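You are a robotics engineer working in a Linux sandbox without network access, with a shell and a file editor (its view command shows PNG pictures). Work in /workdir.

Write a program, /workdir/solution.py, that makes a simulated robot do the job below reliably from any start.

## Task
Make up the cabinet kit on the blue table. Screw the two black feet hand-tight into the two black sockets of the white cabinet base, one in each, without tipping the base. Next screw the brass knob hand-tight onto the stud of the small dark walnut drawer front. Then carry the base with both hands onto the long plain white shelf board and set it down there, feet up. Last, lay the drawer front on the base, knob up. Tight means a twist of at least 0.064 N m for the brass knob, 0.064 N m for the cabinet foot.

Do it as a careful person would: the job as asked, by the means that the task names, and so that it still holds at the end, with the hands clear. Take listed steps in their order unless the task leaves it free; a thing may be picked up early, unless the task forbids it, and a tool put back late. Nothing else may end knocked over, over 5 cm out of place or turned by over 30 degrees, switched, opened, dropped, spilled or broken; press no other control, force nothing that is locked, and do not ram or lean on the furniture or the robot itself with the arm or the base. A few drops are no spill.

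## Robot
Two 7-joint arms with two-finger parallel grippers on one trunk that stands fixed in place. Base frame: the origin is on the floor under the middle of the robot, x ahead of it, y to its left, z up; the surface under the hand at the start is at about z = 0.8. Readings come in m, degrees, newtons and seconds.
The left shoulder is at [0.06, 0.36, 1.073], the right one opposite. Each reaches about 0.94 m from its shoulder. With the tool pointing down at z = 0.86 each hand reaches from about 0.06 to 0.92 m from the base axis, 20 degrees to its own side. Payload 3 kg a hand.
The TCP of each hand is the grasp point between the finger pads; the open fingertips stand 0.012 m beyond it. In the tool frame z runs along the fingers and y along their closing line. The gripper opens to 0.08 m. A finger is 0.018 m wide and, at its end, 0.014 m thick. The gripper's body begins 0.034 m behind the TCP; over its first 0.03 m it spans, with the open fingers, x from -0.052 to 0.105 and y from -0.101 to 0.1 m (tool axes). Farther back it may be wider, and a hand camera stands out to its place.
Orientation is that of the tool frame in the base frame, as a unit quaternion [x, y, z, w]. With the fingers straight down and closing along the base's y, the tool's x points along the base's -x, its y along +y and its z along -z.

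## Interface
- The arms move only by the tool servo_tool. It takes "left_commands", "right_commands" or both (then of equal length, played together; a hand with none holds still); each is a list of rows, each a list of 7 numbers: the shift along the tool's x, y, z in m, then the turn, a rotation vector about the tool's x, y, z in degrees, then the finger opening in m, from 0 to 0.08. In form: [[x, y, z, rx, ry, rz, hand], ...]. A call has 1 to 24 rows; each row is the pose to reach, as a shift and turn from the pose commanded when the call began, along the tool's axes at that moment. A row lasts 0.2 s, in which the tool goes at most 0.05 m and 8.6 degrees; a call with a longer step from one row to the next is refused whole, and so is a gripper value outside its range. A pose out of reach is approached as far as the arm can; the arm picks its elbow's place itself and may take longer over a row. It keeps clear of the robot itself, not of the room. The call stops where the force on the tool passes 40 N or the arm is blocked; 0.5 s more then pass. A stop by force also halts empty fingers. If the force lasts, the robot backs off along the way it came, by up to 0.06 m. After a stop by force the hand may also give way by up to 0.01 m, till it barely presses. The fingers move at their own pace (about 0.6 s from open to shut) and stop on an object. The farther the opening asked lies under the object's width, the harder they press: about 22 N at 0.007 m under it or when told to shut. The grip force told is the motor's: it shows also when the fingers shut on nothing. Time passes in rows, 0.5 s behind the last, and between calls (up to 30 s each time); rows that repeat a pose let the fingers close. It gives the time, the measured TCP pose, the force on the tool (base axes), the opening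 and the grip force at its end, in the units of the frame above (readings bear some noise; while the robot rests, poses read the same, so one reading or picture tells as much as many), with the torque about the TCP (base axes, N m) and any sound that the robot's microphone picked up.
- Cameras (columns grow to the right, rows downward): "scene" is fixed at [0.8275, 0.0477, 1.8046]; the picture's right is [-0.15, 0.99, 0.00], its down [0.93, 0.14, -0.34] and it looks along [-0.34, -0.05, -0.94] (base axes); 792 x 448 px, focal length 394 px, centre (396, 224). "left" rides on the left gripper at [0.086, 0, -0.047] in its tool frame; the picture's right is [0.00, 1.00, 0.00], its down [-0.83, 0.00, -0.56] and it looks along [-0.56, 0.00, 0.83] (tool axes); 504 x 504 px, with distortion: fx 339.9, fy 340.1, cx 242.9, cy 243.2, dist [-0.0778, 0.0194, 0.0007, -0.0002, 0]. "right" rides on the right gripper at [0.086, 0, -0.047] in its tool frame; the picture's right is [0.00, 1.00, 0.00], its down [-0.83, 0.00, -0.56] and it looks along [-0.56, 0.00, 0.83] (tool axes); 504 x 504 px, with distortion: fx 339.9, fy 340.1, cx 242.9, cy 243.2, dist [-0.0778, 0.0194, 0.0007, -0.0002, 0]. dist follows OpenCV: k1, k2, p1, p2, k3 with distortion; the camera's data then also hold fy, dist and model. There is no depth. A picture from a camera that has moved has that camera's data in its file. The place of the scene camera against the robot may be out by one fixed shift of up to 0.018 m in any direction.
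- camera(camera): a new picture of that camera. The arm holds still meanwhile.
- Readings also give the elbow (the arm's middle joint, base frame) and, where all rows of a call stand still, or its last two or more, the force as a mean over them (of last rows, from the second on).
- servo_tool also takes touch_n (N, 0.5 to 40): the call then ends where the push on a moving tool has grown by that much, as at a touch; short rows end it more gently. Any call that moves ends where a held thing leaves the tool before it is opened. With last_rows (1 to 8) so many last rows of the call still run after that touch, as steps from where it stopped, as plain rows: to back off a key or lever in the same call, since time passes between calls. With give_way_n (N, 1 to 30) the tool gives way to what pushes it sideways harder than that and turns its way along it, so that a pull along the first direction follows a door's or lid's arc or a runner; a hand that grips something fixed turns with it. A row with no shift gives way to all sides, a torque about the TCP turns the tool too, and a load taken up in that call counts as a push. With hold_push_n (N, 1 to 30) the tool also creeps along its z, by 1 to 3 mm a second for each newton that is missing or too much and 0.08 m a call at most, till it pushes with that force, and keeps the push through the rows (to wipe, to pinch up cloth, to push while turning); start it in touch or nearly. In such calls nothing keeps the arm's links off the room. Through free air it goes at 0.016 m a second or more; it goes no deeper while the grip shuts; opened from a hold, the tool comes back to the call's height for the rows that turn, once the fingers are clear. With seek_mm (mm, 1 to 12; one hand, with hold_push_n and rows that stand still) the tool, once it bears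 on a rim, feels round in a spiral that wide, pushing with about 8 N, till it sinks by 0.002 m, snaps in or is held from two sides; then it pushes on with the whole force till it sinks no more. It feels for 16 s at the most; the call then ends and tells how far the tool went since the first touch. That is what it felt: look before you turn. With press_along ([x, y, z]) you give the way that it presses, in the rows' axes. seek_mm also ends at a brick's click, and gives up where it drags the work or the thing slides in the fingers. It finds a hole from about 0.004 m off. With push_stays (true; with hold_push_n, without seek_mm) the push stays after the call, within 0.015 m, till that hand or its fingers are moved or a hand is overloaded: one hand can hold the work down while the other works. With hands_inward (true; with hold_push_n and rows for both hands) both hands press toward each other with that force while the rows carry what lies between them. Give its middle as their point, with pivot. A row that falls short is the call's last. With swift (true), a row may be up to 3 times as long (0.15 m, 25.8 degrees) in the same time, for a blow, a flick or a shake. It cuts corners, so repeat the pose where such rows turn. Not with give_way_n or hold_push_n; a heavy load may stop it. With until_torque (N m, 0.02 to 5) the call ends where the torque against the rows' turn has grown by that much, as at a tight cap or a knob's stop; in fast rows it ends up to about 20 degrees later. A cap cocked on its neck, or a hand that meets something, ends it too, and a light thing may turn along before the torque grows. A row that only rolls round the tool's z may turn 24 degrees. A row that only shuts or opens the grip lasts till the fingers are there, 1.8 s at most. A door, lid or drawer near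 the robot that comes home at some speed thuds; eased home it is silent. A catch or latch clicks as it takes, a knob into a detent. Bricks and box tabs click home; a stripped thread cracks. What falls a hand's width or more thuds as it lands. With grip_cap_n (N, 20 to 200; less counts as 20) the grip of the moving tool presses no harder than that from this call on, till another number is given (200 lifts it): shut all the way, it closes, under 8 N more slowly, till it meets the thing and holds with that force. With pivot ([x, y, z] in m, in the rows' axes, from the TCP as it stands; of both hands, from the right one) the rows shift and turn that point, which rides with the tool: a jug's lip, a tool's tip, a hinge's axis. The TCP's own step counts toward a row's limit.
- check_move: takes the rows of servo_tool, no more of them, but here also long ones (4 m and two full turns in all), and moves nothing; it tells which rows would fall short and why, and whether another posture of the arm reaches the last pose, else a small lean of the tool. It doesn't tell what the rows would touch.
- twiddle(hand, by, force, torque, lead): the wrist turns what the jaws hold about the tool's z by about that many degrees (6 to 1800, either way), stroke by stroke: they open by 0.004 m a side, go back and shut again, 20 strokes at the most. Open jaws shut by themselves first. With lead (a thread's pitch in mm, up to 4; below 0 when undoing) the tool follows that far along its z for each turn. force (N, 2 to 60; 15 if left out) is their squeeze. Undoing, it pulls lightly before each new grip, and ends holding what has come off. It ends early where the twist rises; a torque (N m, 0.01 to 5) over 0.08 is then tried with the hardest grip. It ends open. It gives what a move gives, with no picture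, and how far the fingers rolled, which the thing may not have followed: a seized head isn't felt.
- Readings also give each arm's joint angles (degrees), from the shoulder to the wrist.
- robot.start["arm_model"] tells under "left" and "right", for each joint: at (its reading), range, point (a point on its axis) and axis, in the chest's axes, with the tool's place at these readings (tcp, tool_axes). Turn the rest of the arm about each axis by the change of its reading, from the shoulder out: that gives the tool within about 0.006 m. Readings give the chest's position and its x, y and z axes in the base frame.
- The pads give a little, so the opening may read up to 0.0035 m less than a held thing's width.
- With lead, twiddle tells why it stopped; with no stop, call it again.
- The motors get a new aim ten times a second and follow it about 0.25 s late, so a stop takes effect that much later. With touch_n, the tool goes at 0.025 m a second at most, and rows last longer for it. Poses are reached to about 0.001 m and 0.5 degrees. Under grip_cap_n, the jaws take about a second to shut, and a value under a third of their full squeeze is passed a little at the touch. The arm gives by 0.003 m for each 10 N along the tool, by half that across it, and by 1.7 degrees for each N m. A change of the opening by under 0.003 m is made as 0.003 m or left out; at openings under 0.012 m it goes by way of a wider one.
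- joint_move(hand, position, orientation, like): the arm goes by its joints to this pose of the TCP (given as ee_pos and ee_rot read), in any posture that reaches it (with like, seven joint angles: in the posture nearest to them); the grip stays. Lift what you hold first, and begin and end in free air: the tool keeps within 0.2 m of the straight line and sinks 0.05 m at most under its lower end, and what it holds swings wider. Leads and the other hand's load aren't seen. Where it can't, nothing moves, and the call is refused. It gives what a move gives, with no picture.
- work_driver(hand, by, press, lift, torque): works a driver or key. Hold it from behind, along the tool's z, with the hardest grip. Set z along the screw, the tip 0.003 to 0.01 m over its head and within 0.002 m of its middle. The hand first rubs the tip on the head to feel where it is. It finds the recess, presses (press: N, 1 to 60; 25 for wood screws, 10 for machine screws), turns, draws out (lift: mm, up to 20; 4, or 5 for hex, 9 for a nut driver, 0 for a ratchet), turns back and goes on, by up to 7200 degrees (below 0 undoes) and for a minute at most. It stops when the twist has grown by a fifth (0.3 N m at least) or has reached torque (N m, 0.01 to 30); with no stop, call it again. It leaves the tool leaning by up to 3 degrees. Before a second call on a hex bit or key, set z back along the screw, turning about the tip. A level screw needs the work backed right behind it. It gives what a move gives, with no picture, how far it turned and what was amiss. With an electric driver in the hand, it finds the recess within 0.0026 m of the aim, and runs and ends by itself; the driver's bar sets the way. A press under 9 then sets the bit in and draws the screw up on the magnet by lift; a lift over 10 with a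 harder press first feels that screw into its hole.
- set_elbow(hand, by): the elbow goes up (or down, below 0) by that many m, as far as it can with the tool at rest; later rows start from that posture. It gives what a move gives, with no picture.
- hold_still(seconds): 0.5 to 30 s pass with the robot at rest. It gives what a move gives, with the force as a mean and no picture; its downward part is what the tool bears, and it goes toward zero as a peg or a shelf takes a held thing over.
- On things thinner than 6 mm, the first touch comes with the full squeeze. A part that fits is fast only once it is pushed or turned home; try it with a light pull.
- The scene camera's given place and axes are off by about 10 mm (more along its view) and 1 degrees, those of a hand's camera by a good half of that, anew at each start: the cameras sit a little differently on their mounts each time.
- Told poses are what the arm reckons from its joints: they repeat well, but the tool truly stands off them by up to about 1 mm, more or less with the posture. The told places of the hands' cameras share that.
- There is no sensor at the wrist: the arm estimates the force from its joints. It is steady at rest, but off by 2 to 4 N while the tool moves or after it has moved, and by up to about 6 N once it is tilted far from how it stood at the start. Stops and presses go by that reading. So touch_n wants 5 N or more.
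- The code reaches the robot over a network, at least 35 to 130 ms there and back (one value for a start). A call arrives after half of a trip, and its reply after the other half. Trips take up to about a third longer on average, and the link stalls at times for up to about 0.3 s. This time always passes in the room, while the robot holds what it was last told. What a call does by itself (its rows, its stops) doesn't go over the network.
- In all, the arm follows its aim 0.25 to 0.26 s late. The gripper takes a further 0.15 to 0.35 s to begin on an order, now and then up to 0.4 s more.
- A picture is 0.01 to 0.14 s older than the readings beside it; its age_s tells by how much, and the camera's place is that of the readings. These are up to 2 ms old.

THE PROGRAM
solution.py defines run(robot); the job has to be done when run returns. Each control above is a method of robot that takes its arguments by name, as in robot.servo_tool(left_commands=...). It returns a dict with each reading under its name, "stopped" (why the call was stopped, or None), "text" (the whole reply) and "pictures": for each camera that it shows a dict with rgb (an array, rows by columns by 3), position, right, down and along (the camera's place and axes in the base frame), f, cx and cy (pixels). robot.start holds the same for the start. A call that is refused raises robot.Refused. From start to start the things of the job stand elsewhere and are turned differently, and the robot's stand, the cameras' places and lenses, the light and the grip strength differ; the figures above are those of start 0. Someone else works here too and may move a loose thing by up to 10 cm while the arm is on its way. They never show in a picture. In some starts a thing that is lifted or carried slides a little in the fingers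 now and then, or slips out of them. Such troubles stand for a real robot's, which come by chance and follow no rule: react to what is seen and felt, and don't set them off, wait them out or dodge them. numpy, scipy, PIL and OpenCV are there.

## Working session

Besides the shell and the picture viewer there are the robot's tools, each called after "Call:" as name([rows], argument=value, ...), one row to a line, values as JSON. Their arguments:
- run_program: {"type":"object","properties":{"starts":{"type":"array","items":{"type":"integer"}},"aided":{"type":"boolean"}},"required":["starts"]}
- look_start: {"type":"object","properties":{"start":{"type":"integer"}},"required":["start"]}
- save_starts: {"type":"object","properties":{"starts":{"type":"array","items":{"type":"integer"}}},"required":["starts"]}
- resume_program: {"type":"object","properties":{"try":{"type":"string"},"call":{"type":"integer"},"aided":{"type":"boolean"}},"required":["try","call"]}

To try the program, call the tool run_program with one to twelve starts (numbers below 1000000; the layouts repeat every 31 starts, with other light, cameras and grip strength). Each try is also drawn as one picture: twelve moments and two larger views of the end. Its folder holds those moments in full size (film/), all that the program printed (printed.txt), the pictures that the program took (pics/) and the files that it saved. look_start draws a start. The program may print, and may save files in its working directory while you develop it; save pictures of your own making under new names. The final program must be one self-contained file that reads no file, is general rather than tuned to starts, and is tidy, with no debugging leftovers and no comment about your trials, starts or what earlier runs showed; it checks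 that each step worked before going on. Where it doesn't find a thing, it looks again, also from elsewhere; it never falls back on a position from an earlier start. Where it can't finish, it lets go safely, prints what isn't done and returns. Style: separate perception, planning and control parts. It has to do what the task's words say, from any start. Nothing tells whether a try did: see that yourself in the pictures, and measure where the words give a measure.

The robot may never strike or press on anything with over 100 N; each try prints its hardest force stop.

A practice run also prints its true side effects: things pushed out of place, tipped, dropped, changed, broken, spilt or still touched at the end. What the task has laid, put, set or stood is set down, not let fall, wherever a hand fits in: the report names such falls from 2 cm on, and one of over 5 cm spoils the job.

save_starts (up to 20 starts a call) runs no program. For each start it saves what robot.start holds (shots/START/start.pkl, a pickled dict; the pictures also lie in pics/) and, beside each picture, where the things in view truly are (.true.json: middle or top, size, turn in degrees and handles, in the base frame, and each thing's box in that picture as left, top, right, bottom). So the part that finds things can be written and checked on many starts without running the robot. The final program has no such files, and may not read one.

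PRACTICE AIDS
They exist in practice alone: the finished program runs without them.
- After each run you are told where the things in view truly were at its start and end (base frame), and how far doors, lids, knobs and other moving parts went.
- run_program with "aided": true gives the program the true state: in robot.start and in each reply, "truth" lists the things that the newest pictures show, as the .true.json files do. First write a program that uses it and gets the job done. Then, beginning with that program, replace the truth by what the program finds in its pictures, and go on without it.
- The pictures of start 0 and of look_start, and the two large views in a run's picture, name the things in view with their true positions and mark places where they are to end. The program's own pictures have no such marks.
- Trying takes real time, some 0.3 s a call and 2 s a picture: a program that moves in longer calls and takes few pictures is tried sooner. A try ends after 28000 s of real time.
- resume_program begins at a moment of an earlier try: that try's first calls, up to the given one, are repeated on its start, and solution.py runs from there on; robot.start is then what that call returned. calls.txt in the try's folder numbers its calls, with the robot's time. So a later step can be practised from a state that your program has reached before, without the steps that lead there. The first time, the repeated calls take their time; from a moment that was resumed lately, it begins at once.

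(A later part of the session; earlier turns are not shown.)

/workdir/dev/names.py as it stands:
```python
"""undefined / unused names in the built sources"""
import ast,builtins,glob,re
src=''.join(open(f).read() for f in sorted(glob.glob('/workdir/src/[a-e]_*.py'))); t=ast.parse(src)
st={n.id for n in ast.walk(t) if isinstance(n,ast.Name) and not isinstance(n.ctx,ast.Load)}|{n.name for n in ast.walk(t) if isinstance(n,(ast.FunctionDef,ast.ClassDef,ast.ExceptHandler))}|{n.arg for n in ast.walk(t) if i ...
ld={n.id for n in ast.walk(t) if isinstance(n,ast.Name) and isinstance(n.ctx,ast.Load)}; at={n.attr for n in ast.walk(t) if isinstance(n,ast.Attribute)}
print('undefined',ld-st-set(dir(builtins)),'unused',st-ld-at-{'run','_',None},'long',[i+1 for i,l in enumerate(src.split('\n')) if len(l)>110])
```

Call:
run_program(starts=[155,1024,2017,3010,4004,5028,6021,7014,8008,9002,10028,11021])

```text
start 155: the program ran to its end; ended at 478 s after 236 calls; force stops 0; side effects: none; picture: runs/042_start155/film.png
truly, at the start (base frame, m): upturned cabinet base middle [0.7, 0.0, 0.815], turned -180.0 degrees; walnut drawer front middle [0.811, 0.272, 0.809], turned 175.0 degrees; white cabinet shelf middle [0.345, -0.072, 0.808], turned -89.0 degrees; meter power button middle [0.62, 0.415, 0.836], slid to -0.0 (shut 0.0, open 0.003); brass knob middle [0.65, 0.2, 0.814], turned 90.0 degrees; cabinet foot middle [0.63, -0.2, 0.839], turned 90.0 degrees; moisture meter middle [0.591, 0.415, 0.814], turned 90.0 degrees; cordless driver battery middle [0.638, 0.57, 0.83], turned 90.0 degrees; nail batten middle [0.34, 0.42, 0.819], turned 92.0 degrees; cabinet foot middle [0.78, -0.2, 0.839], turned 90.0 degrees; cordless driver middle [0.53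, 0.587, 0.83], turned 90.0 degrees
truly, at the end (base frame, m): upturned cabinet base middle [0.345, -0.073, 0.831], turned 92.0 degrees; walnut drawer front middle [0.347, -0.074, 0.843], turned -178.0 degrees; white cabinet shelf middle [0.345, -0.072, 0.808], turned -89.0 degrees; meter power button middle [0.62, 0.415, 0.836], slid to -0.0 (shut 0.0, open 0.003); moisture meter middle [0.591, 0.415, 0.814], turned 90.0 degrees; nail batten middle [0.34, 0.42, 0.819], turned 92.0 degrees; cabinet foot middle [0.348, -0.163, 0.885], turned -79.0 degrees; rubber mallet middle [0.255, 0.61, 0.829], turned -90.0 degrees; table fence middle [0.535, -0.711, 0.82], slid to 0.0 (shut 0.0, open 0.42); brass knob middle [0.347, -0.074, 0.866], turned -67.0 degrees
truly, parts that move: meter power button slides from 0 (shut) to 3 (open) mm: -0 at the start, -0 to -0 on the way, -0 at the end; first nail slides from 0 (shut) to 20 (open) mm: 0 at the start, 0 to 0 on the way, 0 at the end; third castor fork turns from 0 (shut) to 360 (open) degrees: 0 at the start, 0 to 0 on the way, 0 at the end; third castor wheel turns from 0 (shut) to 360 (open) degrees: -0 at the start, -0 to -0 on the way, -0 at the end; second castor fork turns from 0 (shut) to 360 (open) degrees: 0 at the start, 0 to 0 on the way, 0 at the end; second castor wheel turns from 0 (shut) to 360 (open) degrees: -0 at the start, -0 to -0 on the way, -0 at the end; table fence slides from 0 (shut) to 420 (open) mm: 0 at the start, 0 to 0 on the way, 0 at the end
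Next: screw in a foot of the base.
The foot is tight, at about 0.5 N m.
Next: screw in a foot of the base.
The foot is tight, at about 0.3 N m.
Next: screw in a foot of the base.
The foot is tight, at about 0.6 N m.
Next: screw in a foot of the base.
The foot is tight, at about 0.3 N m.
Next: screw in a knob of the drawer front.
Next: screw in a knob of the drawer front.
The knob is tight, at about 0.2 N m.
Next: carry the base onto the shelf.
Next: lay the drawer front on the base.
The job is done.

start 1024: the program ran to its end; ended at 396 s after 195 calls; force stops 0; side effects: none; picture: runs/042_start1024/film.png
truly, at the start (base frame, m): upturned cabinet base middle [0.75, 0.0, 0.815], turned 180.0 degrees; walnut drawer front middle [0.794, 0.313, 0.809], turned -164.0 degrees; white cabinet shelf middle [0.389, -0.003, 0.808], turned 83.0 degrees; cabinet foot middle [0.68, -0.2, 0.839], turned 90.0 degrees; meter power button middle [0.67, 0.415, 0.836], slid to -0.0 (shut 0.0, open 0.003); brass knob middle [0.7, 0.2, 0.814], turned 90.0 degrees; cabinet foot middle [0.83, -0.2, 0.839], turned 90.0 degrees; moisture meter middle [0.641, 0.415, 0.814], turned 90.0 degrees; nail batten middle [0.39, 0.42, 0.819], turned 92.0 degrees; cordless driver middle [0.58, 0.587, 0.83], turned 90.0 degrees; cordless driver battery middle [0.688, 0.57, 0.83], turned 90.0 degrees
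truly, at the end (base frame, m): upturned cabinet base middle [0.386, -0.032, 0.831], turned 83.0 degrees; walnut drawer front middle [0.388, -0.03, 0.843], turned 173.0 degrees; white cabinet shelf middle [0.389, -0.003, 0.808], turned 83.0 degrees; first nail middle [0.392, 0.36, 0.854], slid to 0.0 (shut 0.0, open 0.02); nail batten middle [0.39, 0.42, 0.819], turned 92.0 degrees; meter power button middle [0.67, 0.415, 0.836], slid to -0.0 (shut 0.0, open 0.003); moisture meter middle [0.641, 0.415, 0.814], turned 90.0 degrees; cordless driver middle [0.58, 0.587, 0.83], turned 90.0 degrees; rubber mallet middle [0.305, 0.61, 0.829], turned -90.0 degrees; fence lock lever middle [0.562, -0.715, 0.852], turned to -0.0 degrees (shut 0.0, open 70.0); table fence middle [0.585, -0.711, 0.82], slid to 0.0 (shut 0.0, open 0.42); cabinet foot middle [0.376, -0.121, 0.885], turned -79.0 degrees; cabinet foot middle [0.397, 0.057, 0.885], turned -170.0 degrees
truly, parts that move: meter power button slides from 0 (shut) to 3 (open) mm: -0 at the start, -0 to -0 on the way, -0 at the end; first nail slides from 0 (shut) to 20 (open) mm: 0 at the start, 0 to 0 on the way, 0 at the end; third castor fork turns from 0 (shut) to 360 (open) degrees: 0 at the start, 0 to 0 on the way, 0 at the end; third castor wheel turns from 0 (shut) to 360 (open) degrees: -0 at the start, -0 to -0 on the way, -0 at the end; second castor fork turns from 0 (shut) to 360 (open) degrees: 0 at the start, 0 to 0 on the way, 0 at the end; second castor wheel turns from 0 (shut) to 360 (open) degrees: -0 at the start, -0 to -0 on the way, -0 at the end; table fence slides from 0 (shut) to 420 (open) mm: 0 at the start, 0 to 0 on the way, 0 at the end; fence lock lever turns from 0 (shut) to 70 (open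) degrees: -0 at the start, -0 to -0 on the way, -0 at the end
Next: screw in a foot of the base.
The foot is tight, at about 0.7 N m.
Next: screw in a foot of the base.
The foot is tight, at about 0.6 N m.
Next: screw in a foot of the base.
The foot is tight, at about 0.5 N m.
Next: screw in a knob of the drawer front.
The knob is tight, at about 0.3 N m.
Next: carry the base onto the shelf.
Next: lay the drawer front on the base.
The job is done.

start 2017: the program ran to its end; ended at 482 s after 247 calls; force stops 0; side effects: none; picture: runs/042_start2017/film.png
truly, at the start (base frame, m): upturned cabinet base middle [0.741, 0.007, 0.815], turned -3.0 degrees; walnut drawer front middle [0.858, 0.284, 0.809], turned 29.0 degrees; white cabinet shelf middle [0.379, -0.123, 0.808], turned 81.0 degrees; cabinet foot middle [0.68, -0.2, 0.839], turned 90.0 degrees; brass knob middle [0.7, 0.2, 0.814], turned 90.0 degrees; meter power button middle [0.67, 0.415, 0.836], slid to -0.0 (shut 0.0, open 0.003); nail batten middle [0.39, 0.42, 0.819], turned 92.0 degrees; moisture meter middle [0.641, 0.415, 0.814], turned 90.0 degrees; cabinet foot middle [0.83, -0.2, 0.839], turned 90.0 degrees; driver direction slider middle [0.561, 0.566, 0.853], slid to 0.01 (shut 0.0, open 0.02); cordless driver middle [0.58, 0.587, 0.83], turned 90.0 degrees; rubber mallet middle [0.305, 0.61, 0.829], turned -90.0 degrees; driver trigger middle [0.57, 0.605, 0.83], slid to -0.0 (shut 0.0, open 0.008); cordless driver battery middle [0.688, 0.57, 0.83], turned 90.0 degrees
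truly, at the end (base frame, m): upturned cabinet base middle [0.379, -0.122, 0.831], turned -98.0 degrees; walnut drawer front middle [0.378, -0.119, 0.843], turned -8.0 degrees; white cabinet shelf middle [0.379, -0.123, 0.808], turned 81.0 degrees; first nail middle [0.392, 0.36, 0.854], slid to 0.0 (shut 0.0, open 0.02); nail batten middle [0.39, 0.42, 0.819], turned 92.0 degrees; meter power button middle [0.67, 0.415, 0.836], slid to -0.0 (shut 0.0, open 0.003); moisture meter middle [0.641, 0.415, 0.814], turned 90.0 degrees; cordless driver middle [0.58, 0.587, 0.83], turned 90.0 degrees; cabinet foot middle [0.366, -0.211, 0.885], turned -88.0 degrees; rubber mallet middle [0.305, 0.61, 0.829], turned -90.0 degrees; cordless driver battery middle [0.688, 0.57, 0.83], turned 90.0 degrees; fence lock lever middle [0.563, -0.715, 0.852], turned to -0.0 degrees (shut 0.0, open 70.0); table fence middle [0.585, -0.711, 0.82], slid to 0.0 (shut 0.0, open 0.42); brass knob middle [0.378, -0.119, 0.866], turned -94.0 degrees
truly, parts that move: meter power button slides from 0 (shut) to 3 (open) mm: -0 at the start, -0 to -0 on the way, -0 at the end; driver direction slider slides from 0 (shut) to 20 (open) mm: 10 at the start, 10 to 10 on the way, 10 at the end; driver trigger slides from 0 (shut) to 8 (open) mm: -0 at the start, -0 to -0 on the way, -0 at the end; first nail slides from 0 (shut) to 20 (open) mm: 0 at the start, 0 to 0 on the way, 0 at the end; driver chuck turns from 0 (shut) to 360 (open) degrees: -0 at the start, -0 to -0 on the way, -0 at the end; third castor fork turns from 0 (shut) to 360 (open) degrees: 0 at the start, 0 to 0 on the way, 0 at the end; third castor wheel turns from 0 (shut) to 360 (open) degrees: -0 at the start, -0 to -0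 on the way, -0 at the end; fence lock lever turns from 0 (shut) to 70 (open) degrees: -0 at the start, -0 to -0 on the way, -0 at the end
Next: screw in a foot of the base.
The foot is tight, at about 0.5 N m.
Next: screw in a foot of the base.
The foot is tight, at about 0.3 N m.
Next: screw in a foot of the base.
The foot is tight, at about 0.3 N m.
Next: screw in a knob of the drawer front.
Next: screw in a knob of the drawer front.
Next: screw in a knob of the drawer front.
The knob is tight, at about 0.3 N m.
Next: carry the base onto the shelf.
Next: lay the drawer front on the base.
Setback: stopped in row 14 (left hand): the held thing left the tool; the commanded pose is now the measured one
Next: lay the drawer front on the base.
The job is done.

start 3010: the program ran to its end; ended at 391 s after 192 calls; force stops 0; side effects: none; picture: runs/042_start3010/film.png
truly, at the start (base frame, m): upturned cabinet base middle [0.687, -0.13, 0.815], turned -177.0 degrees; walnut drawer front middle [0.791, 0.175, 0.809], turned 32.0 degrees; white cabinet shelf middle [0.35, -0.1, 0.808], turned 90.0 degrees; cabinet foot middle [0.63, -0.3, 0.839], turned 90.0 degrees; cabinet foot middle [0.78, -0.3, 0.839], turned 90.0 degrees; brass knob middle [0.65, 0.1, 0.814], turned 90.0 degrees; meter power button middle [0.62, 0.315, 0.836], slid to -0.0 (shut 0.0, open 0.003); moisture meter middle [0.591, 0.315, 0.814], turned 90.0 degrees; nail batten middle [0.34, 0.32, 0.819], turned 92.0 degrees; cordless driver battery middle [0.638, 0.47, 0.83], turned 90.0 degrees
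truly, at the end (base frame, m): upturned cabinet base middle [0.351, -0.1, 0.831], turned 91.0 degrees; walnut drawer front middle [0.353, -0.1, 0.843], turned 0.0 degrees; white cabinet shelf middle [0.35, -0.1, 0.808], turned 90.0 degrees; driver direction slider middle [0.511, 0.466, 0.853], slid to 0.01 (shut 0.0, open 0.02); cordless driver middle [0.53, 0.487, 0.83], turned 90.0 degrees; driver trigger middle [0.52, 0.505, 0.83], slid to -0.0 (shut 0.0, open 0.008); meter power button middle [0.62, 0.315, 0.836], slid to -0.0 (shut 0.0, open 0.003); cordless driver battery middle [0.638, 0.47, 0.83], turned 90.0 degrees; moisture meter middle [0.591, 0.315, 0.814], turned 90.0 degrees; nail batten middle [0.34, 0.32, 0.819], turned 92.0 degrees; cabinet foot middle [0.352, -0.19, 0.885], turned -80.0 degrees; rubber mallet middle [0.255, 0.51, 0.829], turned -90.0 degrees; brass knob middle [0.353, -0.1, 0.866], turned -112.0 degrees; hammer middle [0.38, 0.62, 0.816], turned 90.0 degrees; label printer middle [0.585, 0.778, 0.827], turned 90.0 degrees
truly, parts that move: meter power button slides from 0 (shut) to 3 (open) mm: -0 at the start, -0 to -0 on the way, -0 at the end; first nail slides from 0 (shut) to 20 (open) mm: 0 at the start, 0 to 0 on the way, 0 at the end; second nail slides from 0 (shut) to 20 (open) mm: 0 at the start, 0 to 0 on the way, 0 at the end; driver direction slider slides from 0 (shut) to 20 (open) mm: 10 at the start, 10 to 10 on the way, 10 at the end; driver trigger slides from 0 (shut) to 8 (open) mm: -0 at the start, -0 to -0 on the way, -0 at the end; driver chuck turns from 0 (shut) to 360 (open) degrees: -0 at the start, -0 to -0 on the way, -0 at the end; third castor fork turns from 0 (shut) to 360 (open) degrees: 0 at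 the start, 0 to 0 on the way, 0 at the end; third castor wheel turns from 0 (shut) to 360 (open) degrees: -0 at the start, -0 to -0 on the way, -0 at the end
Next: screw in a foot of the base.
The foot is tight, at about 0.7 N m.
Next: screw in a foot of the base.
The foot is tight, at about 0.1 N m.
Next: screw in a foot of the base.
The foot is tight, at about 0.4 N m.
Next: screw in a knob of the drawer front.
The knob is tight, at about 0.5 N m.
Next: carry the base onto the shelf.
Next: lay the drawer front on the base.
The job is done.

start 4004: the program ran to its end; ended at 474 s after 239 calls; force stops 0; side effects: none; picture: runs/042_start4004/film.png
truly, at the start (base frame, m): upturned cabinet base middle [0.75, -0.05, 0.815], turned -180.0 degrees; walnut drawer front middle [0.867, 0.232, 0.809], turned 177.0 degrees; white cabinet shelf middle [0.394, -0.112, 0.808], turned 83.0 degrees; cabinet foot middle [0.68, -0.25, 0.839], turned 90.0 degrees; brass knob middle [0.7, 0.15, 0.814], turned 90.0 degrees; meter power button middle [0.67, 0.365, 0.836], slid to -0.0 (shut 0.0, open 0.003); moisture meter middle [0.641, 0.365, 0.814], turned 90.0 degrees; cabinet foot middle [0.83, -0.25, 0.839], turned 90.0 degrees; nail batten middle [0.39, 0.37, 0.819], turned 92.0 degrees; driver direction slider middle [0.561, 0.516, 0.853], slid to 0.01 (shut 0.0, open 0.02); cordless driver battery middle [0.688, 0.52, 0.83], turned 90.0 degrees; cordless driver middle [0.58, 0.537, 0.83], turned 90.0 degrees; driver trigger middle [0.57, 0.555, 0.83], slid to -0.0 (shut 0.0, open 0.008)
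truly, at the end (base frame, m): upturned cabinet base middle [0.394, -0.113, 0.831], turned 83.0 degrees; walnut drawer front middle [0.393, -0.113, 0.843], turned 173.0 degrees; white cabinet shelf middle [0.394, -0.112, 0.808], turned 83.0 degrees; driver direction slider middle [0.561, 0.516, 0.853], slid to 0.01 (shut 0.0, open 0.02); first nail middle [0.392, 0.31, 0.854], slid to 0.0 (shut 0.0, open 0.02); nail batten middle [0.39, 0.37, 0.819], turned 92.0 degrees; cordless driver middle [0.58, 0.537, 0.83], turned 90.0 degrees; meter power button middle [0.67, 0.365, 0.836], slid to -0.0 (shut 0.0, open 0.003); driver trigger middle [0.57, 0.555, 0.83], slid to -0.0 (shut 0.0, open 0.008); moisture meter middle [0.641, 0.365, 0.814], turned 90.0 degrees; cabinet foot middle [0.383, -0.202, 0.885], turned -89.0 degrees; rubber mallet middle [0.305, 0.56, 0.829], turned -90.0 degrees; cordless driver battery middle [0.688, 0.52, 0.83], turned 90.0 degrees; driver chuck middle [0.525, 0.628, 0.83], turned to -0.0 degrees (shut 0.0, open 360.0); fence lock lever middle [0.563, -0.765, 0.852], turned to -0.0 degrees (shut 0.0, open 70.0); brass knob middle [0.393, -0.113, 0.866], turned -73.0 degrees
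truly, parts that move: meter power button slides from 0 (shut) to 3 (open) mm: -0 at the start, -0 to -0 on the way, -0 at the end; driver direction slider slides from 0 (shut) to 20 (open) mm: 10 at the start, 10 to 10 on the way, 10 at the end; driver trigger slides from 0 (shut) to 8 (open) mm: -0 at the start, -0 to -0 on the way, -0 at the end; first nail slides from 0 (shut) to 20 (open) mm: 0 at the start, 0 to 0 on the way, 0 at the end; second nail slides from 0 (shut) to 20 (open) mm: 0 at the start, 0 to 0 on the way, 0 at the end; driver chuck turns from 0 (shut) to 360 (open) degrees: -0 at the start, -0 to -0 on the way, -0 at the end; third castor fork turns from 0 (shut) to 360 (open) degrees: 0 at the start, 0 to 0 on the way, 0 at the end; third castor wheel turns from 0 (shut) to 360 (open) degrees: -0 at the start, -0 to -0 on the way, -0 at the end
Next: screw in a foot of the base.
The foot is tight, at about 0.5 N m.
Next: screw in a foot of the base.
The foot is tight, at about 0.3 N m.
Next: screw in a foot of the base.
The foot is tight, at about 0.3 N m.
Next: screw in a foot of the base.
The foot is tight, at about 0.2 N m.
Next: screw in a knob of the drawer front.
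Next: screw in a knob of the drawer front.
The knob is tight, at about 0.4 N m.
Next: carry the base onto the shelf.
Next: lay the drawer front on the base.
The job is done.

start 5028: the program ran to its end; ended at 498 s after 250 calls; force stops 1, the hardest at 40 N; side effects: none; picture: runs/042_start5028/film.png
truly, at the start (base frame, m): upturned cabinet base middle [0.744, -0.122, 0.815], turned 10.0 degrees; walnut drawer front middle [0.853, 0.175, 0.809], turned 53.0 degrees; white cabinet shelf middle [0.4, -0.1, 0.808], turned 90.0 degrees; meter power button middle [0.67, 0.315, 0.836], slid to -0.0 (shut 0.0, open 0.003); brass knob middle [0.7, 0.1, 0.814], turned 90.0 degrees; moisture meter middle [0.641, 0.315, 0.814], turned 90.0 degrees; cabinet foot middle [0.68, -0.3, 0.839], turned 90.0 degrees; cordless driver battery middle [0.688, 0.47, 0.83], turned 90.0 degrees; cordless driver middle [0.58, 0.487, 0.83], turned 90.0 degrees; nail batten middle [0.39, 0.32, 0.819], turned 92.0 degrees; cabinet foot middle [0.83, -0.3, 0.839], turned 90.0 degrees
truly, at the end (base frame, m): upturned cabinet base middle [0.401, -0.098, 0.831], turned -90.0 degrees; walnut drawer front middle [0.402, -0.097, 0.843], turned 0.0 degrees; white cabinet shelf middle [0.4, -0.1, 0.808], turned 90.0 degrees; driver direction slider middle [0.561, 0.466, 0.853], slid to 0.01 (shut 0.0, open 0.02); cordless driver middle [0.58, 0.487, 0.83], turned 90.0 degrees; driver trigger middle [0.57, 0.505, 0.83], slid to -0.0 (shut 0.0, open 0.008); first nail middle [0.392, 0.26, 0.854], slid to 0.0 (shut 0.0, open 0.02); nail batten middle [0.39, 0.32, 0.819], turned 92.0 degrees; driver chuck middle [0.525, 0.578, 0.83], turned to -0.0 degrees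 (shut 0.0, open 360.0); meter power button middle [0.67, 0.315, 0.836], slid to -0.0 (shut 0.0, open 0.003); moisture meter middle [0.641, 0.315, 0.814], turned 90.0 degrees; rubber mallet middle [0.305, 0.51, 0.829], turned -90.0 degrees; cordless driver battery middle [0.688, 0.47, 0.83], turned 90.0 degrees; cabinet foot middle [0.402, -0.188, 0.885], turned -63.0 degrees; brass knob middle [0.402, -0.097, 0.866], turned -122.0 degrees; tape cover middle [0.595, 0.74, 0.857], turned to -0.0 degrees (shut 0.0, open 100.0)
truly, parts that move: meter power button slides from 0 (shut) to 3 (open) mm: -0 at the start, -0 to -0 on the way, -0 at the end; first nail slides from 0 (shut) to 20 (open) mm: 0 at the start, 0 to 0 on the way, 0 at the end; second nail slides from 0 (shut) to 20 (open) mm: 0 at the start, 0 to 0 on the way, 0 at the end; driver direction slider slides from 0 (shut) to 20 (open) mm: 10 at the start, 10 to 10 on the way, 10 at the end; third castor fork turns from 0 (shut) to 360 (open) degrees: 0 at the start, 0 to 0 on the way, 0 at the end; tape cover turns from 0 (shut) to 100 (open) degrees: -0 at the start, -0 to -0 on the way, -0 at the end; printer power button slides from 0 (shut) to 3 (open) mm: -0 at the start, -0 to -0 on the way, -0 at the end; driver trigger slides from 0 (shut) to 8 (open) mm: -0 at the start, -0 to -0 on the way, -0 at the end
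Next: screw in a foot of the base.
The foot is tight, at about 0.4 N m.
Next: screw in a foot of the base.
The foot is tight, at about 0.2 N m.
Next: screw in a foot of the base.
Setback: stopped in row 7 (right hand): the held thing left the tool; the commanded pose is now the measured one
Next: screw in a foot of the base.
The foot is tight, at about 0.6 N m.
Next: screw in a foot of the base.
The foot is tight, at about 0.3 N m.
Next: screw in a knob of the drawer front.
Next: screw in a knob of the drawer front.
The knob is tight, at about 0.3 N m.
Next: carry the base onto the shelf.
Next: lay the drawer front on the base.
The job is done.

start 6021: the program ran to its end; ended at 408 s after 195 calls; force stops 0; side effects: none; picture: runs/042_start6021/film.png
truly, at the start (base frame, m): upturned cabinet base middle [0.7, -0.05, 0.815], turned 180.0 degrees; walnut drawer front middle [0.769, 0.258, 0.809], turned -173.0 degrees; white cabinet shelf middle [0.35, -0.05, 0.808], turned 90.0 degrees; cabinet foot middle [0.63, -0.25, 0.839], turned 90.0 degrees; brass knob middle [0.65, 0.15, 0.814], turned 90.0 degrees; meter power button middle [0.62, 0.365, 0.836], slid to -0.0 (shut 0.0, open 0.003); moisture meter middle [0.591, 0.365, 0.814], turned 90.0 degrees; cabinet foot middle [0.78, -0.25, 0.839], turned 90.0 degrees; driver direction slider middle [0.511, 0.516, 0.853], slid to 0.01 (shut 0.0, open 0.02); nail batten middle [0.34, 0.37, 0.819], turned 92.0 degrees; cordless driver battery middle [0.638, 0.52, 0.83], turned 90.0 degrees; cordless driver middle [0.53, 0.537, 0.83], turned 90.0 degrees; driver trigger middle [0.52, 0.555, 0.83], slid to -0.0 (shut 0.0, open 0.008); rubber mallet middle [0.255, 0.56, 0.829], turned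 -90.0 degrees
truly, at the end (base frame, m): upturned cabinet base middle [0.351, -0.06, 0.831], turned 91.0 degrees; walnut drawer front middle [0.352, -0.06, 0.843], turned -179.0 degrees; white cabinet shelf middle [0.35, -0.05, 0.808], turned 90.0 degrees; driver direction slider middle [0.511, 0.516, 0.853], slid to 0.01 (shut 0.0, open 0.02); meter power button middle [0.62, 0.365, 0.836], slid to -0.0 (shut 0.0, open 0.003); cordless driver middle [0.53, 0.537, 0.83], turned 90.0 degrees; moisture meter middle [0.591, 0.365, 0.814], turned 90.0 degrees; driver trigger middle [0.52, 0.555, 0.83], slid to -0.0 (shut 0.0, open 0.008); nail batten middle [0.34, 0.37, 0.819], turned 92.0 degrees; cordless driver battery middle [0.638, 0.52, 0.83], turned 90.0 degrees; driver chuck middle [0.475, 0.628, 0.83], turned to -0.0 degrees (shut 0.0, open 360.0); rubber mallet middle [0.255, 0.56, 0.829], turned -90.0 degrees; cabinet foot middle [0.352, -0.15, 0.885], turned -82.0 degrees; fence lock lever middle [0.512, -0.765, 0.852], turned to -0.0 degrees (shut 0.0, open 70.0); table fence middle [0.535, -0.761, 0.82], slid to 0.0 (shut 0.0, open 0.42); cabinet foot middle [0.349, 0.03, 0.885], turned -160.0 degrees
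truly, parts that move: meter power button slides from 0 (shut) to 3 (open) mm: -0 at the start, -0 to -0 on the way, -0 at the end; driver direction slider slides from 0 (shut) to 20 (open) mm: 10 at the start, 10 to 10 on the way, 10 at the end; driver trigger slides from 0 (shut) to 8 (open) mm: -0 at the start, -0 to -0 on the way, -0 at the end; first nail slides from 0 (shut) to 20 (open) mm: 0 at the start, 0 to 0 on the way, 0 at the end; driver chuck turns from 0 (shut) to 360 (open) degrees: -0 at the start, -0 to -0 on the way, -0 at the end; third castor fork turns from 0 (shut) to 360 (open) degrees: 0 at the start, 0 to 0 on the way, 0 at the end; printer power button slides from 0 (shut) to 3 (open) mm: -0 at the start, -0 to -0 on the way, -0 at the end; third castor wheel turns from 0 (shut) to 360 (open) degrees: -0 at the start, -0 to -0 on the way, -0 at the end
Next: screw in a foot of the base.
The foot is tight, at about 0.5 N m.
Next: screw in a foot of the base.
The foot is tight, at about 0.2 N m.
Next: screw in a foot of the base.
The foot is tight, at about 0.5 N m.
Next: screw in a knob of the drawer front.
The knob is tight, at about 0.4 N m.
Next: carry the base onto the shelf.
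Next: lay the drawer front on the base.
The job is done.

start 7014: the program ran to its end; ended at 396 s after 196 calls; force stops 0; side effects: none; picture: runs/042_start7014/film.png
truly, at the start (base frame, m): upturned cabinet base middle [0.7, -0.1, 0.815], turned -180.0 degrees; walnut drawer front middle [0.772, 0.14, 0.809], turned -173.0 degrees; white cabinet shelf middle [0.35, -0.1, 0.808], turned 90.0 degrees; cabinet foot middle [0.63, -0.3, 0.839], turned 90.0 degrees; cabinet foot middle [0.78, -0.3, 0.839], turned 90.0 degrees; first nail middle [0.342, 0.26, 0.854], slid to 0.0 (shut 0.0, open 0.02); brass knob middle [0.65, 0.1, 0.814], turned 90.0 degrees; nail batten middle [0.34, 0.32, 0.819], turned 92.0 degrees; meter power button middle [0.62, 0.315, 0.836], slid to -0.0 (shut 0.0, open 0.003); moisture meter middle [0.591, 0.315, 0.814], turned 90.0 degrees
truly, at the end (base frame, m): upturned cabinet base middle [0.351, -0.1, 0.831], turned 90.0 degrees; walnut drawer front middle [0.351, -0.1, 0.843], turned -179.0 degrees; white cabinet shelf middle [0.35, -0.1, 0.808], turned 90.0 degrees; driver direction slider middle [0.511, 0.466, 0.853], slid to 0.01 (shut 0.0, open 0.02); cordless driver middle [0.53, 0.487, 0.83], turned 90.0 degrees; driver trigger middle [0.52, 0.505, 0.83], slid to -0.0 (shut 0.0, open 0.008); meter power button middle [0.62, 0.315, 0.836], slid to -0.0 (shut 0.0, open 0.003); cordless driver battery middle [0.638, 0.47, 0.83], turned 90.0 degrees; moisture meter middle [0.591, 0.315, 0.814], turned 90.0 degrees; nail batten middle [0.34, 0.32, 0.819], turned 92.0 degrees; cabinet foot middle [0.351, -0.19, 0.885], turned -91.0 degrees; rubber mallet middle [0.255, 0.51, 0.829], turned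 -90.0 degrees; brass knob middle [0.351, -0.1, 0.866], turned -70.0 degrees; hammer middle [0.38, 0.62, 0.816], turned 90.0 degrees; label printer middle [0.585, 0.778, 0.827], turned 90.0 degrees
truly, parts that move: first nail slides from 0 (shut) to 20 (open) mm: 0 at the start, 0 to 0 on the way, 0 at the end; meter power button slides from 0 (shut) to 3 (open) mm: -0 at the start, -0 to -0 on the way, -0 at the end; second nail slides from 0 (shut) to 20 (open) mm: 0 at the start, 0 to 0 on the way, 0 at the end; driver direction slider slides from 0 (shut) to 20 (open) mm: 10 at the start, 10 to 10 on the way, 10 at the end; driver trigger slides from 0 (shut) to 8 (open) mm: -0 at the start, -0 to -0 on the way, -0 at the end; driver chuck turns from 0 (shut) to 360 (open) degrees: -0 at the start, -0 to -0 on the way, -0 at the end; printer power button slides from 0 (shut) to 3 (open) mm: -0 at the start, -0 to -0 on the way, -0 at the end; tape cover turns from 0 (shut) to 100 (open) degrees: -0 at the start, -0 to -0 on the way, -0 at the end
Next: screw in a foot of the base.
The foot is tight, at about 0.5 N m.
Next: screw in a foot of the base.
The foot is tight, at about 0.5 N m.
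Next: screw in a foot of the base.
The foot is tight, at about 0.4 N m.
Next: screw in a knob of the drawer front.
The knob is tight, at about 0.4 N m.
Next: carry the base onto the shelf.
Next: lay the drawer front on the base.
The job is done.

start 8008: the program ran to its end; ended at 386 s after 196 calls; force stops 0; side effects: none; picture: runs/042_start8008/film.png
truly, at the start (base frame, m): upturned cabinet base middle [0.7, -0.05, 0.815], turned -180.0 degrees; walnut drawer front middle [0.767, 0.258, 0.809], turned 10.0 degrees; white cabinet shelf middle [0.35, -0.05, 0.808], turned 90.0 degrees; brass knob middle [0.65, 0.15, 0.814], turned 90.0 degrees; meter power button middle [0.62, 0.365, 0.836], slid to -0.0 (shut 0.0, open 0.003); cabinet foot middle [0.63, -0.25, 0.839], turned 90.0 degrees; moisture meter middle [0.591, 0.365, 0.814], turned 90.0 degrees; cordless driver battery middle [0.638, 0.52, 0.83], turned 90.0 degrees; cabinet foot middle [0.78, -0.25, 0.839], turned 90.0 degrees; cordless driver middle [0.53, 0.537, 0.83], turned 90.0 degrees; nail batten middle [0.34, 0.37, 0.819], turned 92.0 degrees; driver trigger middle [0.52, 0.555, 0.83], slid to -0.0 (shut 0.0, open 0.008)
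truly, at the end (base frame, m): upturned cabinet base middle [0.351, -0.06, 0.831], turned 90.0 degrees; walnut drawer front middle [0.351, -0.059, 0.843], turned 0.0 degrees; white cabinet shelf middle [0.35, -0.05, 0.808], turned 90.0 degrees; meter power button middle [0.62, 0.365, 0.836], slid to -0.0 (shut 0.0, open 0.003); cordless driver middle [0.53, 0.537, 0.83], turned 90.0 degrees; moisture meter middle [0.591, 0.365, 0.814], turned 90.0 degrees; nail batten middle [0.34, 0.37, 0.819], turned 92.0 degrees; cordless driver battery middle [0.638, 0.52, 0.83], turned 90.0 degrees; rubber mallet middle [0.255, 0.56, 0.829], turned -90.0 degrees; cabinet foot middle [0.351, -0.15, 0.885], turned -77.0 degrees; fence lock lever middle [0.513, -0.765, 0.852], turned to -0.0 degrees (shut 0.0, open 70.0); table fence middle [0.535, -0.761, 0.82], slid to 0.0 (shut 0.0, open 0.42); cabinet foot middle [0.35, 0.03, 0.885], turned -161.0 degrees
truly, parts that move: meter power button slides from 0 (shut) to 3 (open) mm: -0 at the start, -0 to -0 on the way, -0 at the end; driver trigger slides from 0 (shut) to 8 (open) mm: -0 at the start, -0 to -0 on the way, -0 at the end; first nail slides from 0 (shut) to 20 (open) mm: 0 at the start, 0 to 0 on the way, 0 at the end; driver chuck turns from 0 (shut) to 360 (open) degrees: -0 at the start, -0 to -0 on the way, -0 at the end; third castor fork turns from 0 (shut) to 360 (open) degrees: 0 at the start, 0 to 0 on the way, 0 at the end; third castor wheel turns from 0 (shut) to 360 (open) degrees: -0 at the start, -0 to -0 on the way, -0 at the end; second castor fork turns from 0 (shut) to 360 (open) degrees: 0 at the start, 0 to 0 on the way, 0 at the end; fence lock lever turns from 0 (shut) to 70 (open) degrees: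 -0 at the start, -0 to -0 on the way, -0 at the end
Next: screw in a foot of the base.
The foot is tight, at about 0.4 N m.
Next: screw in a foot of the base.
The foot is tight, at about 0.3 N m.
Next: screw in a foot of the base.
The foot is tight, at about 0.3 N m.
Next: screw in a knob of the drawer front.
The knob is tight, at about 0.2 N m.
Next: carry the base onto the shelf.
Next: lay the drawer front on the base.
The job is done.

start 9002: the program ran to its end; ended at 419 s after 210 calls; force stops 0; side effects: none; picture: runs/042_start9002/film.png
truly, at the start (base frame, m): upturned cabinet base middle [0.739, -0.025, 0.815], turned 19.0 degrees; walnut drawer front middle [0.827, 0.215, 0.809], turned -174.0 degrees; white cabinet shelf middle [0.4, -0.05, 0.808], turned 90.0 degrees; brass knob middle [0.7, 0.15, 0.814], turned 90.0 degrees; meter power button middle [0.67, 0.365, 0.836], slid to -0.0 (shut 0.0, open 0.003); cabinet foot middle [0.68, -0.25, 0.839], turned 90.0 degrees; moisture meter middle [0.641, 0.365, 0.814], turned 90.0 degrees; nail batten middle [0.39, 0.37, 0.819], turned 92.0 degrees; cabinet foot middle [0.83, -0.25, 0.839], turned 90.0 degrees
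truly, at the end (base frame, m): upturned cabinet base middle [0.4, -0.05, 0.831], turned -89.0 degrees; walnut drawer front middle [0.402, -0.051, 0.843], turned -179.0 degrees; white cabinet shelf middle [0.4, -0.05, 0.808], turned 90.0 degrees; first nail middle [0.392, 0.31, 0.854], slid to 0.0 (shut 0.0, open 0.02); nail batten middle [0.39, 0.37, 0.819], turned 92.0 degrees; cordless driver middle [0.58, 0.537, 0.83], turned 90.0 degrees; meter power button middle [0.67, 0.365, 0.836], slid to -0.0 (shut 0.0, open 0.003); moisture meter middle [0.641, 0.365, 0.814], turned 90.0 degrees; cordless driver battery middle [0.688, 0.52, 0.83], turned 90.0 degrees; cabinet foot middle [0.402, -0.14, 0.885], turned -80.0 degrees; cabinet foot middle [0.399, 0.04, 0.885], turned 180.0 degrees; table fence middle [0.585, -0.761, 0.82], slid to 0.0 (shut 0.0, open 0.42)
truly, parts that move: meter power button slides from 0 (shut) to 3 (open) mm: -0 at the start, -0 to -0 on the way, -0 at the end; first nail slides from 0 (shut) to 20 (open) mm: 0 at the start, 0 to 0 on the way, 0 at the end; second nail slides from 0 (shut) to 20 (open) mm: 0 at the start, 0 to 0 on the way, 0 at the end; third castor fork turns from 0 (shut) to 360 (open) degrees: 0 at the start, 0 to 0 on the way, 0 at the end; third castor wheel turns from 0 (shut) to 360 (open) degrees: -0 at the start, -0 to -0 on the way, -0 at the end; table fence slides from 0 (shut) to 420 (open) mm: 0 at the start, 0 to 0 on the way, 0 at the end
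Next: screw in a foot of the base.
The foot is tight, at about 0.5 N m.
Next: screw in a foot of the base.
The foot is tight, at about 0.5 N m.
Next: screw in a foot of the base.
The foot is tight, at about 0.5 N m.
Next: screw in a knob of the drawer front.
Next: screw in a knob of the drawer front.
The knob is tight, at about 0.0 N m.
Next: carry the base onto the shelf.
Next: lay the drawer front on the base.
The job is done.

start 10028: the program ran to its end; ended at 392 s after 196 calls; force stops 0; side effects: none; picture: runs/042_start10028/film.png
truly, at the start (base frame, m): upturned cabinet base middle [0.7, -0.1, 0.815], turned -180.0 degrees; walnut drawer front middle [0.765, 0.216, 0.809], turned 84.0 degrees; white cabinet shelf middle [0.36, -0.139, 0.808], turned 92.0 degrees; brass knob middle [0.65, 0.1, 0.814], turned 90.0 degrees; cabinet foot middle [0.63, -0.3, 0.839], turned 90.0 degrees; meter power button middle [0.62, 0.315, 0.836], slid to -0.0 (shut 0.0, open 0.003); moisture meter middle [0.591, 0.315, 0.814], turned 90.0 degrees; cabinet foot middle [0.78, -0.3, 0.839], turned 90.0 degrees; driver direction slider middle [0.511, 0.466, 0.853], slid to 0.01 (shut 0.0, open 0.02); nail batten middle [0.34, 0.32, 0.819], turned 92.0 degrees; cordless driver battery middle [0.638, 0.47, 0.83], turned 90.0 degrees; cordless driver middle [0.53, 0.487, 0.83], turned 90.0 degrees
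truly, at the end (base frame, m): upturned cabinet base middle [0.361, -0.142, 0.831], turned 93.0 degrees; walnut drawer front middle [0.362, -0.143, 0.843], turned 2.0 degrees; white cabinet shelf middle [0.36, -0.139, 0.808], turned 92.0 degrees; driver direction slider middle [0.511, 0.466, 0.853], slid to 0.01 (shut 0.0, open 0.02); cordless driver middle [0.53, 0.487, 0.83], turned 90.0 degrees; driver trigger middle [0.52, 0.505, 0.83], slid to -0.0 (shut 0.0, open 0.008); meter power button middle [0.62, 0.315, 0.836], slid to -0.0 (shut 0.0, open 0.003); cordless driver battery middle [0.638, 0.47, 0.83], turned 90.0 degrees; moisture meter middle [0.591, 0.315, 0.814], turned 90.0 degrees; cabinet foot middle [0.365, -0.232, 0.885], turned -85.0 degrees; nail batten middle [0.34, 0.32, 0.819], turned 92.0 degrees; rubber mallet middle [0.255, 0.51, 0.829], turned -90.0 degrees; brass knob middle [0.362, -0.143, 0.866], turned -160.0 degrees; printer power button middle [0.62, 0.712, 0.848], slid to -0.0 (shut 0.0, open 0.003); tape cover middle [0.545, 0.74, 0.857], turned to -0.0 degrees (shut 0.0, open 100.0); hammer middle [0.38, 0.62, 0.816], turned 90.0 degrees
truly, parts that move: meter power button slides from 0 (shut) to 3 (open) mm: -0 at the start, -0 to -0 on the way, -0 at the end; driver direction slider slides from 0 (shut) to 20 (open) mm: 10 at the start, 10 to 10 on the way, 10 at the end; first nail slides from 0 (shut) to 20 (open) mm: 0 at the start, 0 to 0 on the way, 0 at the end; second nail slides from 0 (shut) to 20 (open) mm: 0 at the start, 0 to 0 on the way, 0 at the end; driver trigger slides from 0 (shut) to 8 (open) mm: -0 at the start, -0 to -0 on the way, -0 at the end; driver chuck turns from 0 (shut) to 360 (open) degrees: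 -0 at the start, -0 to -0 on the way, -0 at the end; printer power button slides from 0 (shut) to 3 (open) mm: -0 at the start, -0 to -0 on the way, -0 at the end; tape cover turns from 0 (shut) to 100 (open) degrees: -0 at the start, -0 to -0 on the way, -0 at the end
Next: screw in a foot of the base.
The foot is tight, at about 0.5 N m.
Next: screw in a foot of the base.
The foot is tight, at about 0.4 N m.
Next: screw in a foot of the base.
The foot is tight, at about 0.3 N m.
Next: screw in a knob of the drawer front.
The knob is tight, at about 0.2 N m.
Next: carry the base onto the shelf.
Next: lay the drawer front on the base.
The job is done.

start 11021: the program ran to its end; ended at 402 s after 199 calls; force stops 0; side effects: none; picture: runs/042_start11021/film.png
truly, at the start (base frame, m): upturned cabinet base middle [0.75, -0.1, 0.815], turned 180.0 degrees; walnut drawer front middle [0.807, 0.181, 0.809], turned -98.0 degrees; white cabinet shelf middle [0.386, -0.138, 0.808], turned 79.0 degrees; cabinet foot middle [0.68, -0.3, 0.839], turned 90.0 degrees; brass knob middle [0.7, 0.1, 0.814], turned 90.0 degrees; meter power button middle [0.67, 0.315, 0.836], slid to -0.0 (shut 0.0, open 0.003); moisture meter middle [0.641, 0.315, 0.814], turned 90.0 degrees; nail batten middle [0.39, 0.32, 0.819], turned 92.0 degrees; cabinet foot middle [0.83, -0.3, 0.839], turned 90.0 degrees; cordless driver battery middle [0.688, 0.47, 0.83], turned 90.0 degrees; rubber mallet middle [0.305, 0.51, 0.829], turned -90.0 degrees
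truly, at the end (base frame, m): upturned cabinet base middle [0.387, -0.138, 0.831], turned 80.0 degrees; walnut drawer front middle [0.388, -0.137, 0.843], turned 171.0 degrees; white cabinet shelf middle [0.386, -0.138, 0.808], turned 79.0 degrees; driver direction slider middle [0.561, 0.466, 0.853], slid to 0.01 (shut 0.0, open 0.02); cordless driver middle [0.58, 0.487, 0.83], turned 90.0 degrees; first nail middle [0.392, 0.26, 0.854], slid to 0.0 (shut 0.0, open 0.02); nail batten middle [0.39, 0.32, 0.819], turned 92.0 degrees; cabinet foot middle [0.371, -0.227, 0.885], turned -94.0 degrees; meter power button middle [0.67, 0.315, 0.836], slid to -0.0 (shut 0.0, open 0.003); moisture meter middle [0.641, 0.315, 0.814], turned 90.0 degrees; cordless driver battery middle [0.688, 0.47, 0.83], turned 90.0 degrees; rubber mallet middle [0.305, 0.51, 0.829], turned -90.0 degrees; brass knob middle [0.388, -0.137, 0.866], turned -162.0 degrees; hammer middle [0.43, 0.62, 0.816], turned 90.0 degrees; cabinet foot middle [0.403, -0.049, 0.885], turned -172.0 degrees
truly, parts that move: meter power button slides from 0 (shut) to 3 (open) mm: -0 at the start, -0 to -0 on the way, -0 at the end; first nail slides from 0 (shut) to 20 (open) mm: 0 at the start, 0 to 0 on the way, 0 at the end; second nail slides from 0 (shut) to 20 (open) mm: 0 at the start, 0 to 0 on the way, 0 at the end; driver direction slider slides from 0 (shut) to 20 (open) mm: 10 at the start, 10 to 10 on the way, 10 at the end; driver trigger slides from 0 (shut) to 8 (open) mm: -0 at the start, -0 to -0 on the way, -0 at the end; third castor fork turns from 0 (shut) to 360 (open) degrees: 0 at the start, 0 to 0 on the way, 0 at the end; third castor wheel turns from 0 (shut) to 360 (open) degrees: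 -0 at the start, -0 to -0 on the way, -0 at the end; second castor fork turns from 0 (shut) to 360 (open) degrees: 0 at the start, 0 to 0 on the way, 0 at the end
Next: screw in a foot of the base.
The foot is tight, at about 0.7 N m.
Next: screw in a foot of the base.
The foot is tight, at about 0.6 N m.
Next: screw in a foot of the base.
The foot is tight, at about 0.4 N m.
Next: screw in a knob of the drawer front.
The knob is tight, at about 0.1 N m.
Next: carry the base onto the shelf.
Next: lay the drawer front on the base.
The job is done.
```

```bash
cd /workdir && md5sum solution.py && wc -l solution.py && ls runs | grep '^042' && ls runs/042_start9002 && cat runs/042_start9002/printed.txt && cat dev/build.sh
```

```text
0f2cbb8a72196066b04114109b5626fa  solution.py
1832 solution.py
042_start10028
042_start1024
042_start11021
042_start155
042_start2017
042_start3010
042_start4004
042_start5028
042_start6021
042_start7014
042_start8008
042_start9002
calls.txt
film
film.png
pics
printed.txt
solution.py
Next: screw in a foot of the base.
The foot is tight, at about 0.5 N m.
Next: screw in a foot of the base.
The foot is tight, at about 0.5 N m.
Next: screw in a foot of the base.
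The foot is tight, at about 0.5 N m.
Next: screw in a knob of the drawer front.
Next: screw in a knob of the drawer front.
The knob is tight, at about 0.0 N m.
Next: carry the base onto the shelf.
Next: lay the drawer front on the base.
The job is done.
#!/bin/bash
# usage: build.sh [dev tails...]
cd /workdir; cat src/[a-e]_*.py "$@" > solution.py; python3 -m py_compile solution.py && wc -l solution.py; rm -rf __pycache__
python3 dev/names.py
```

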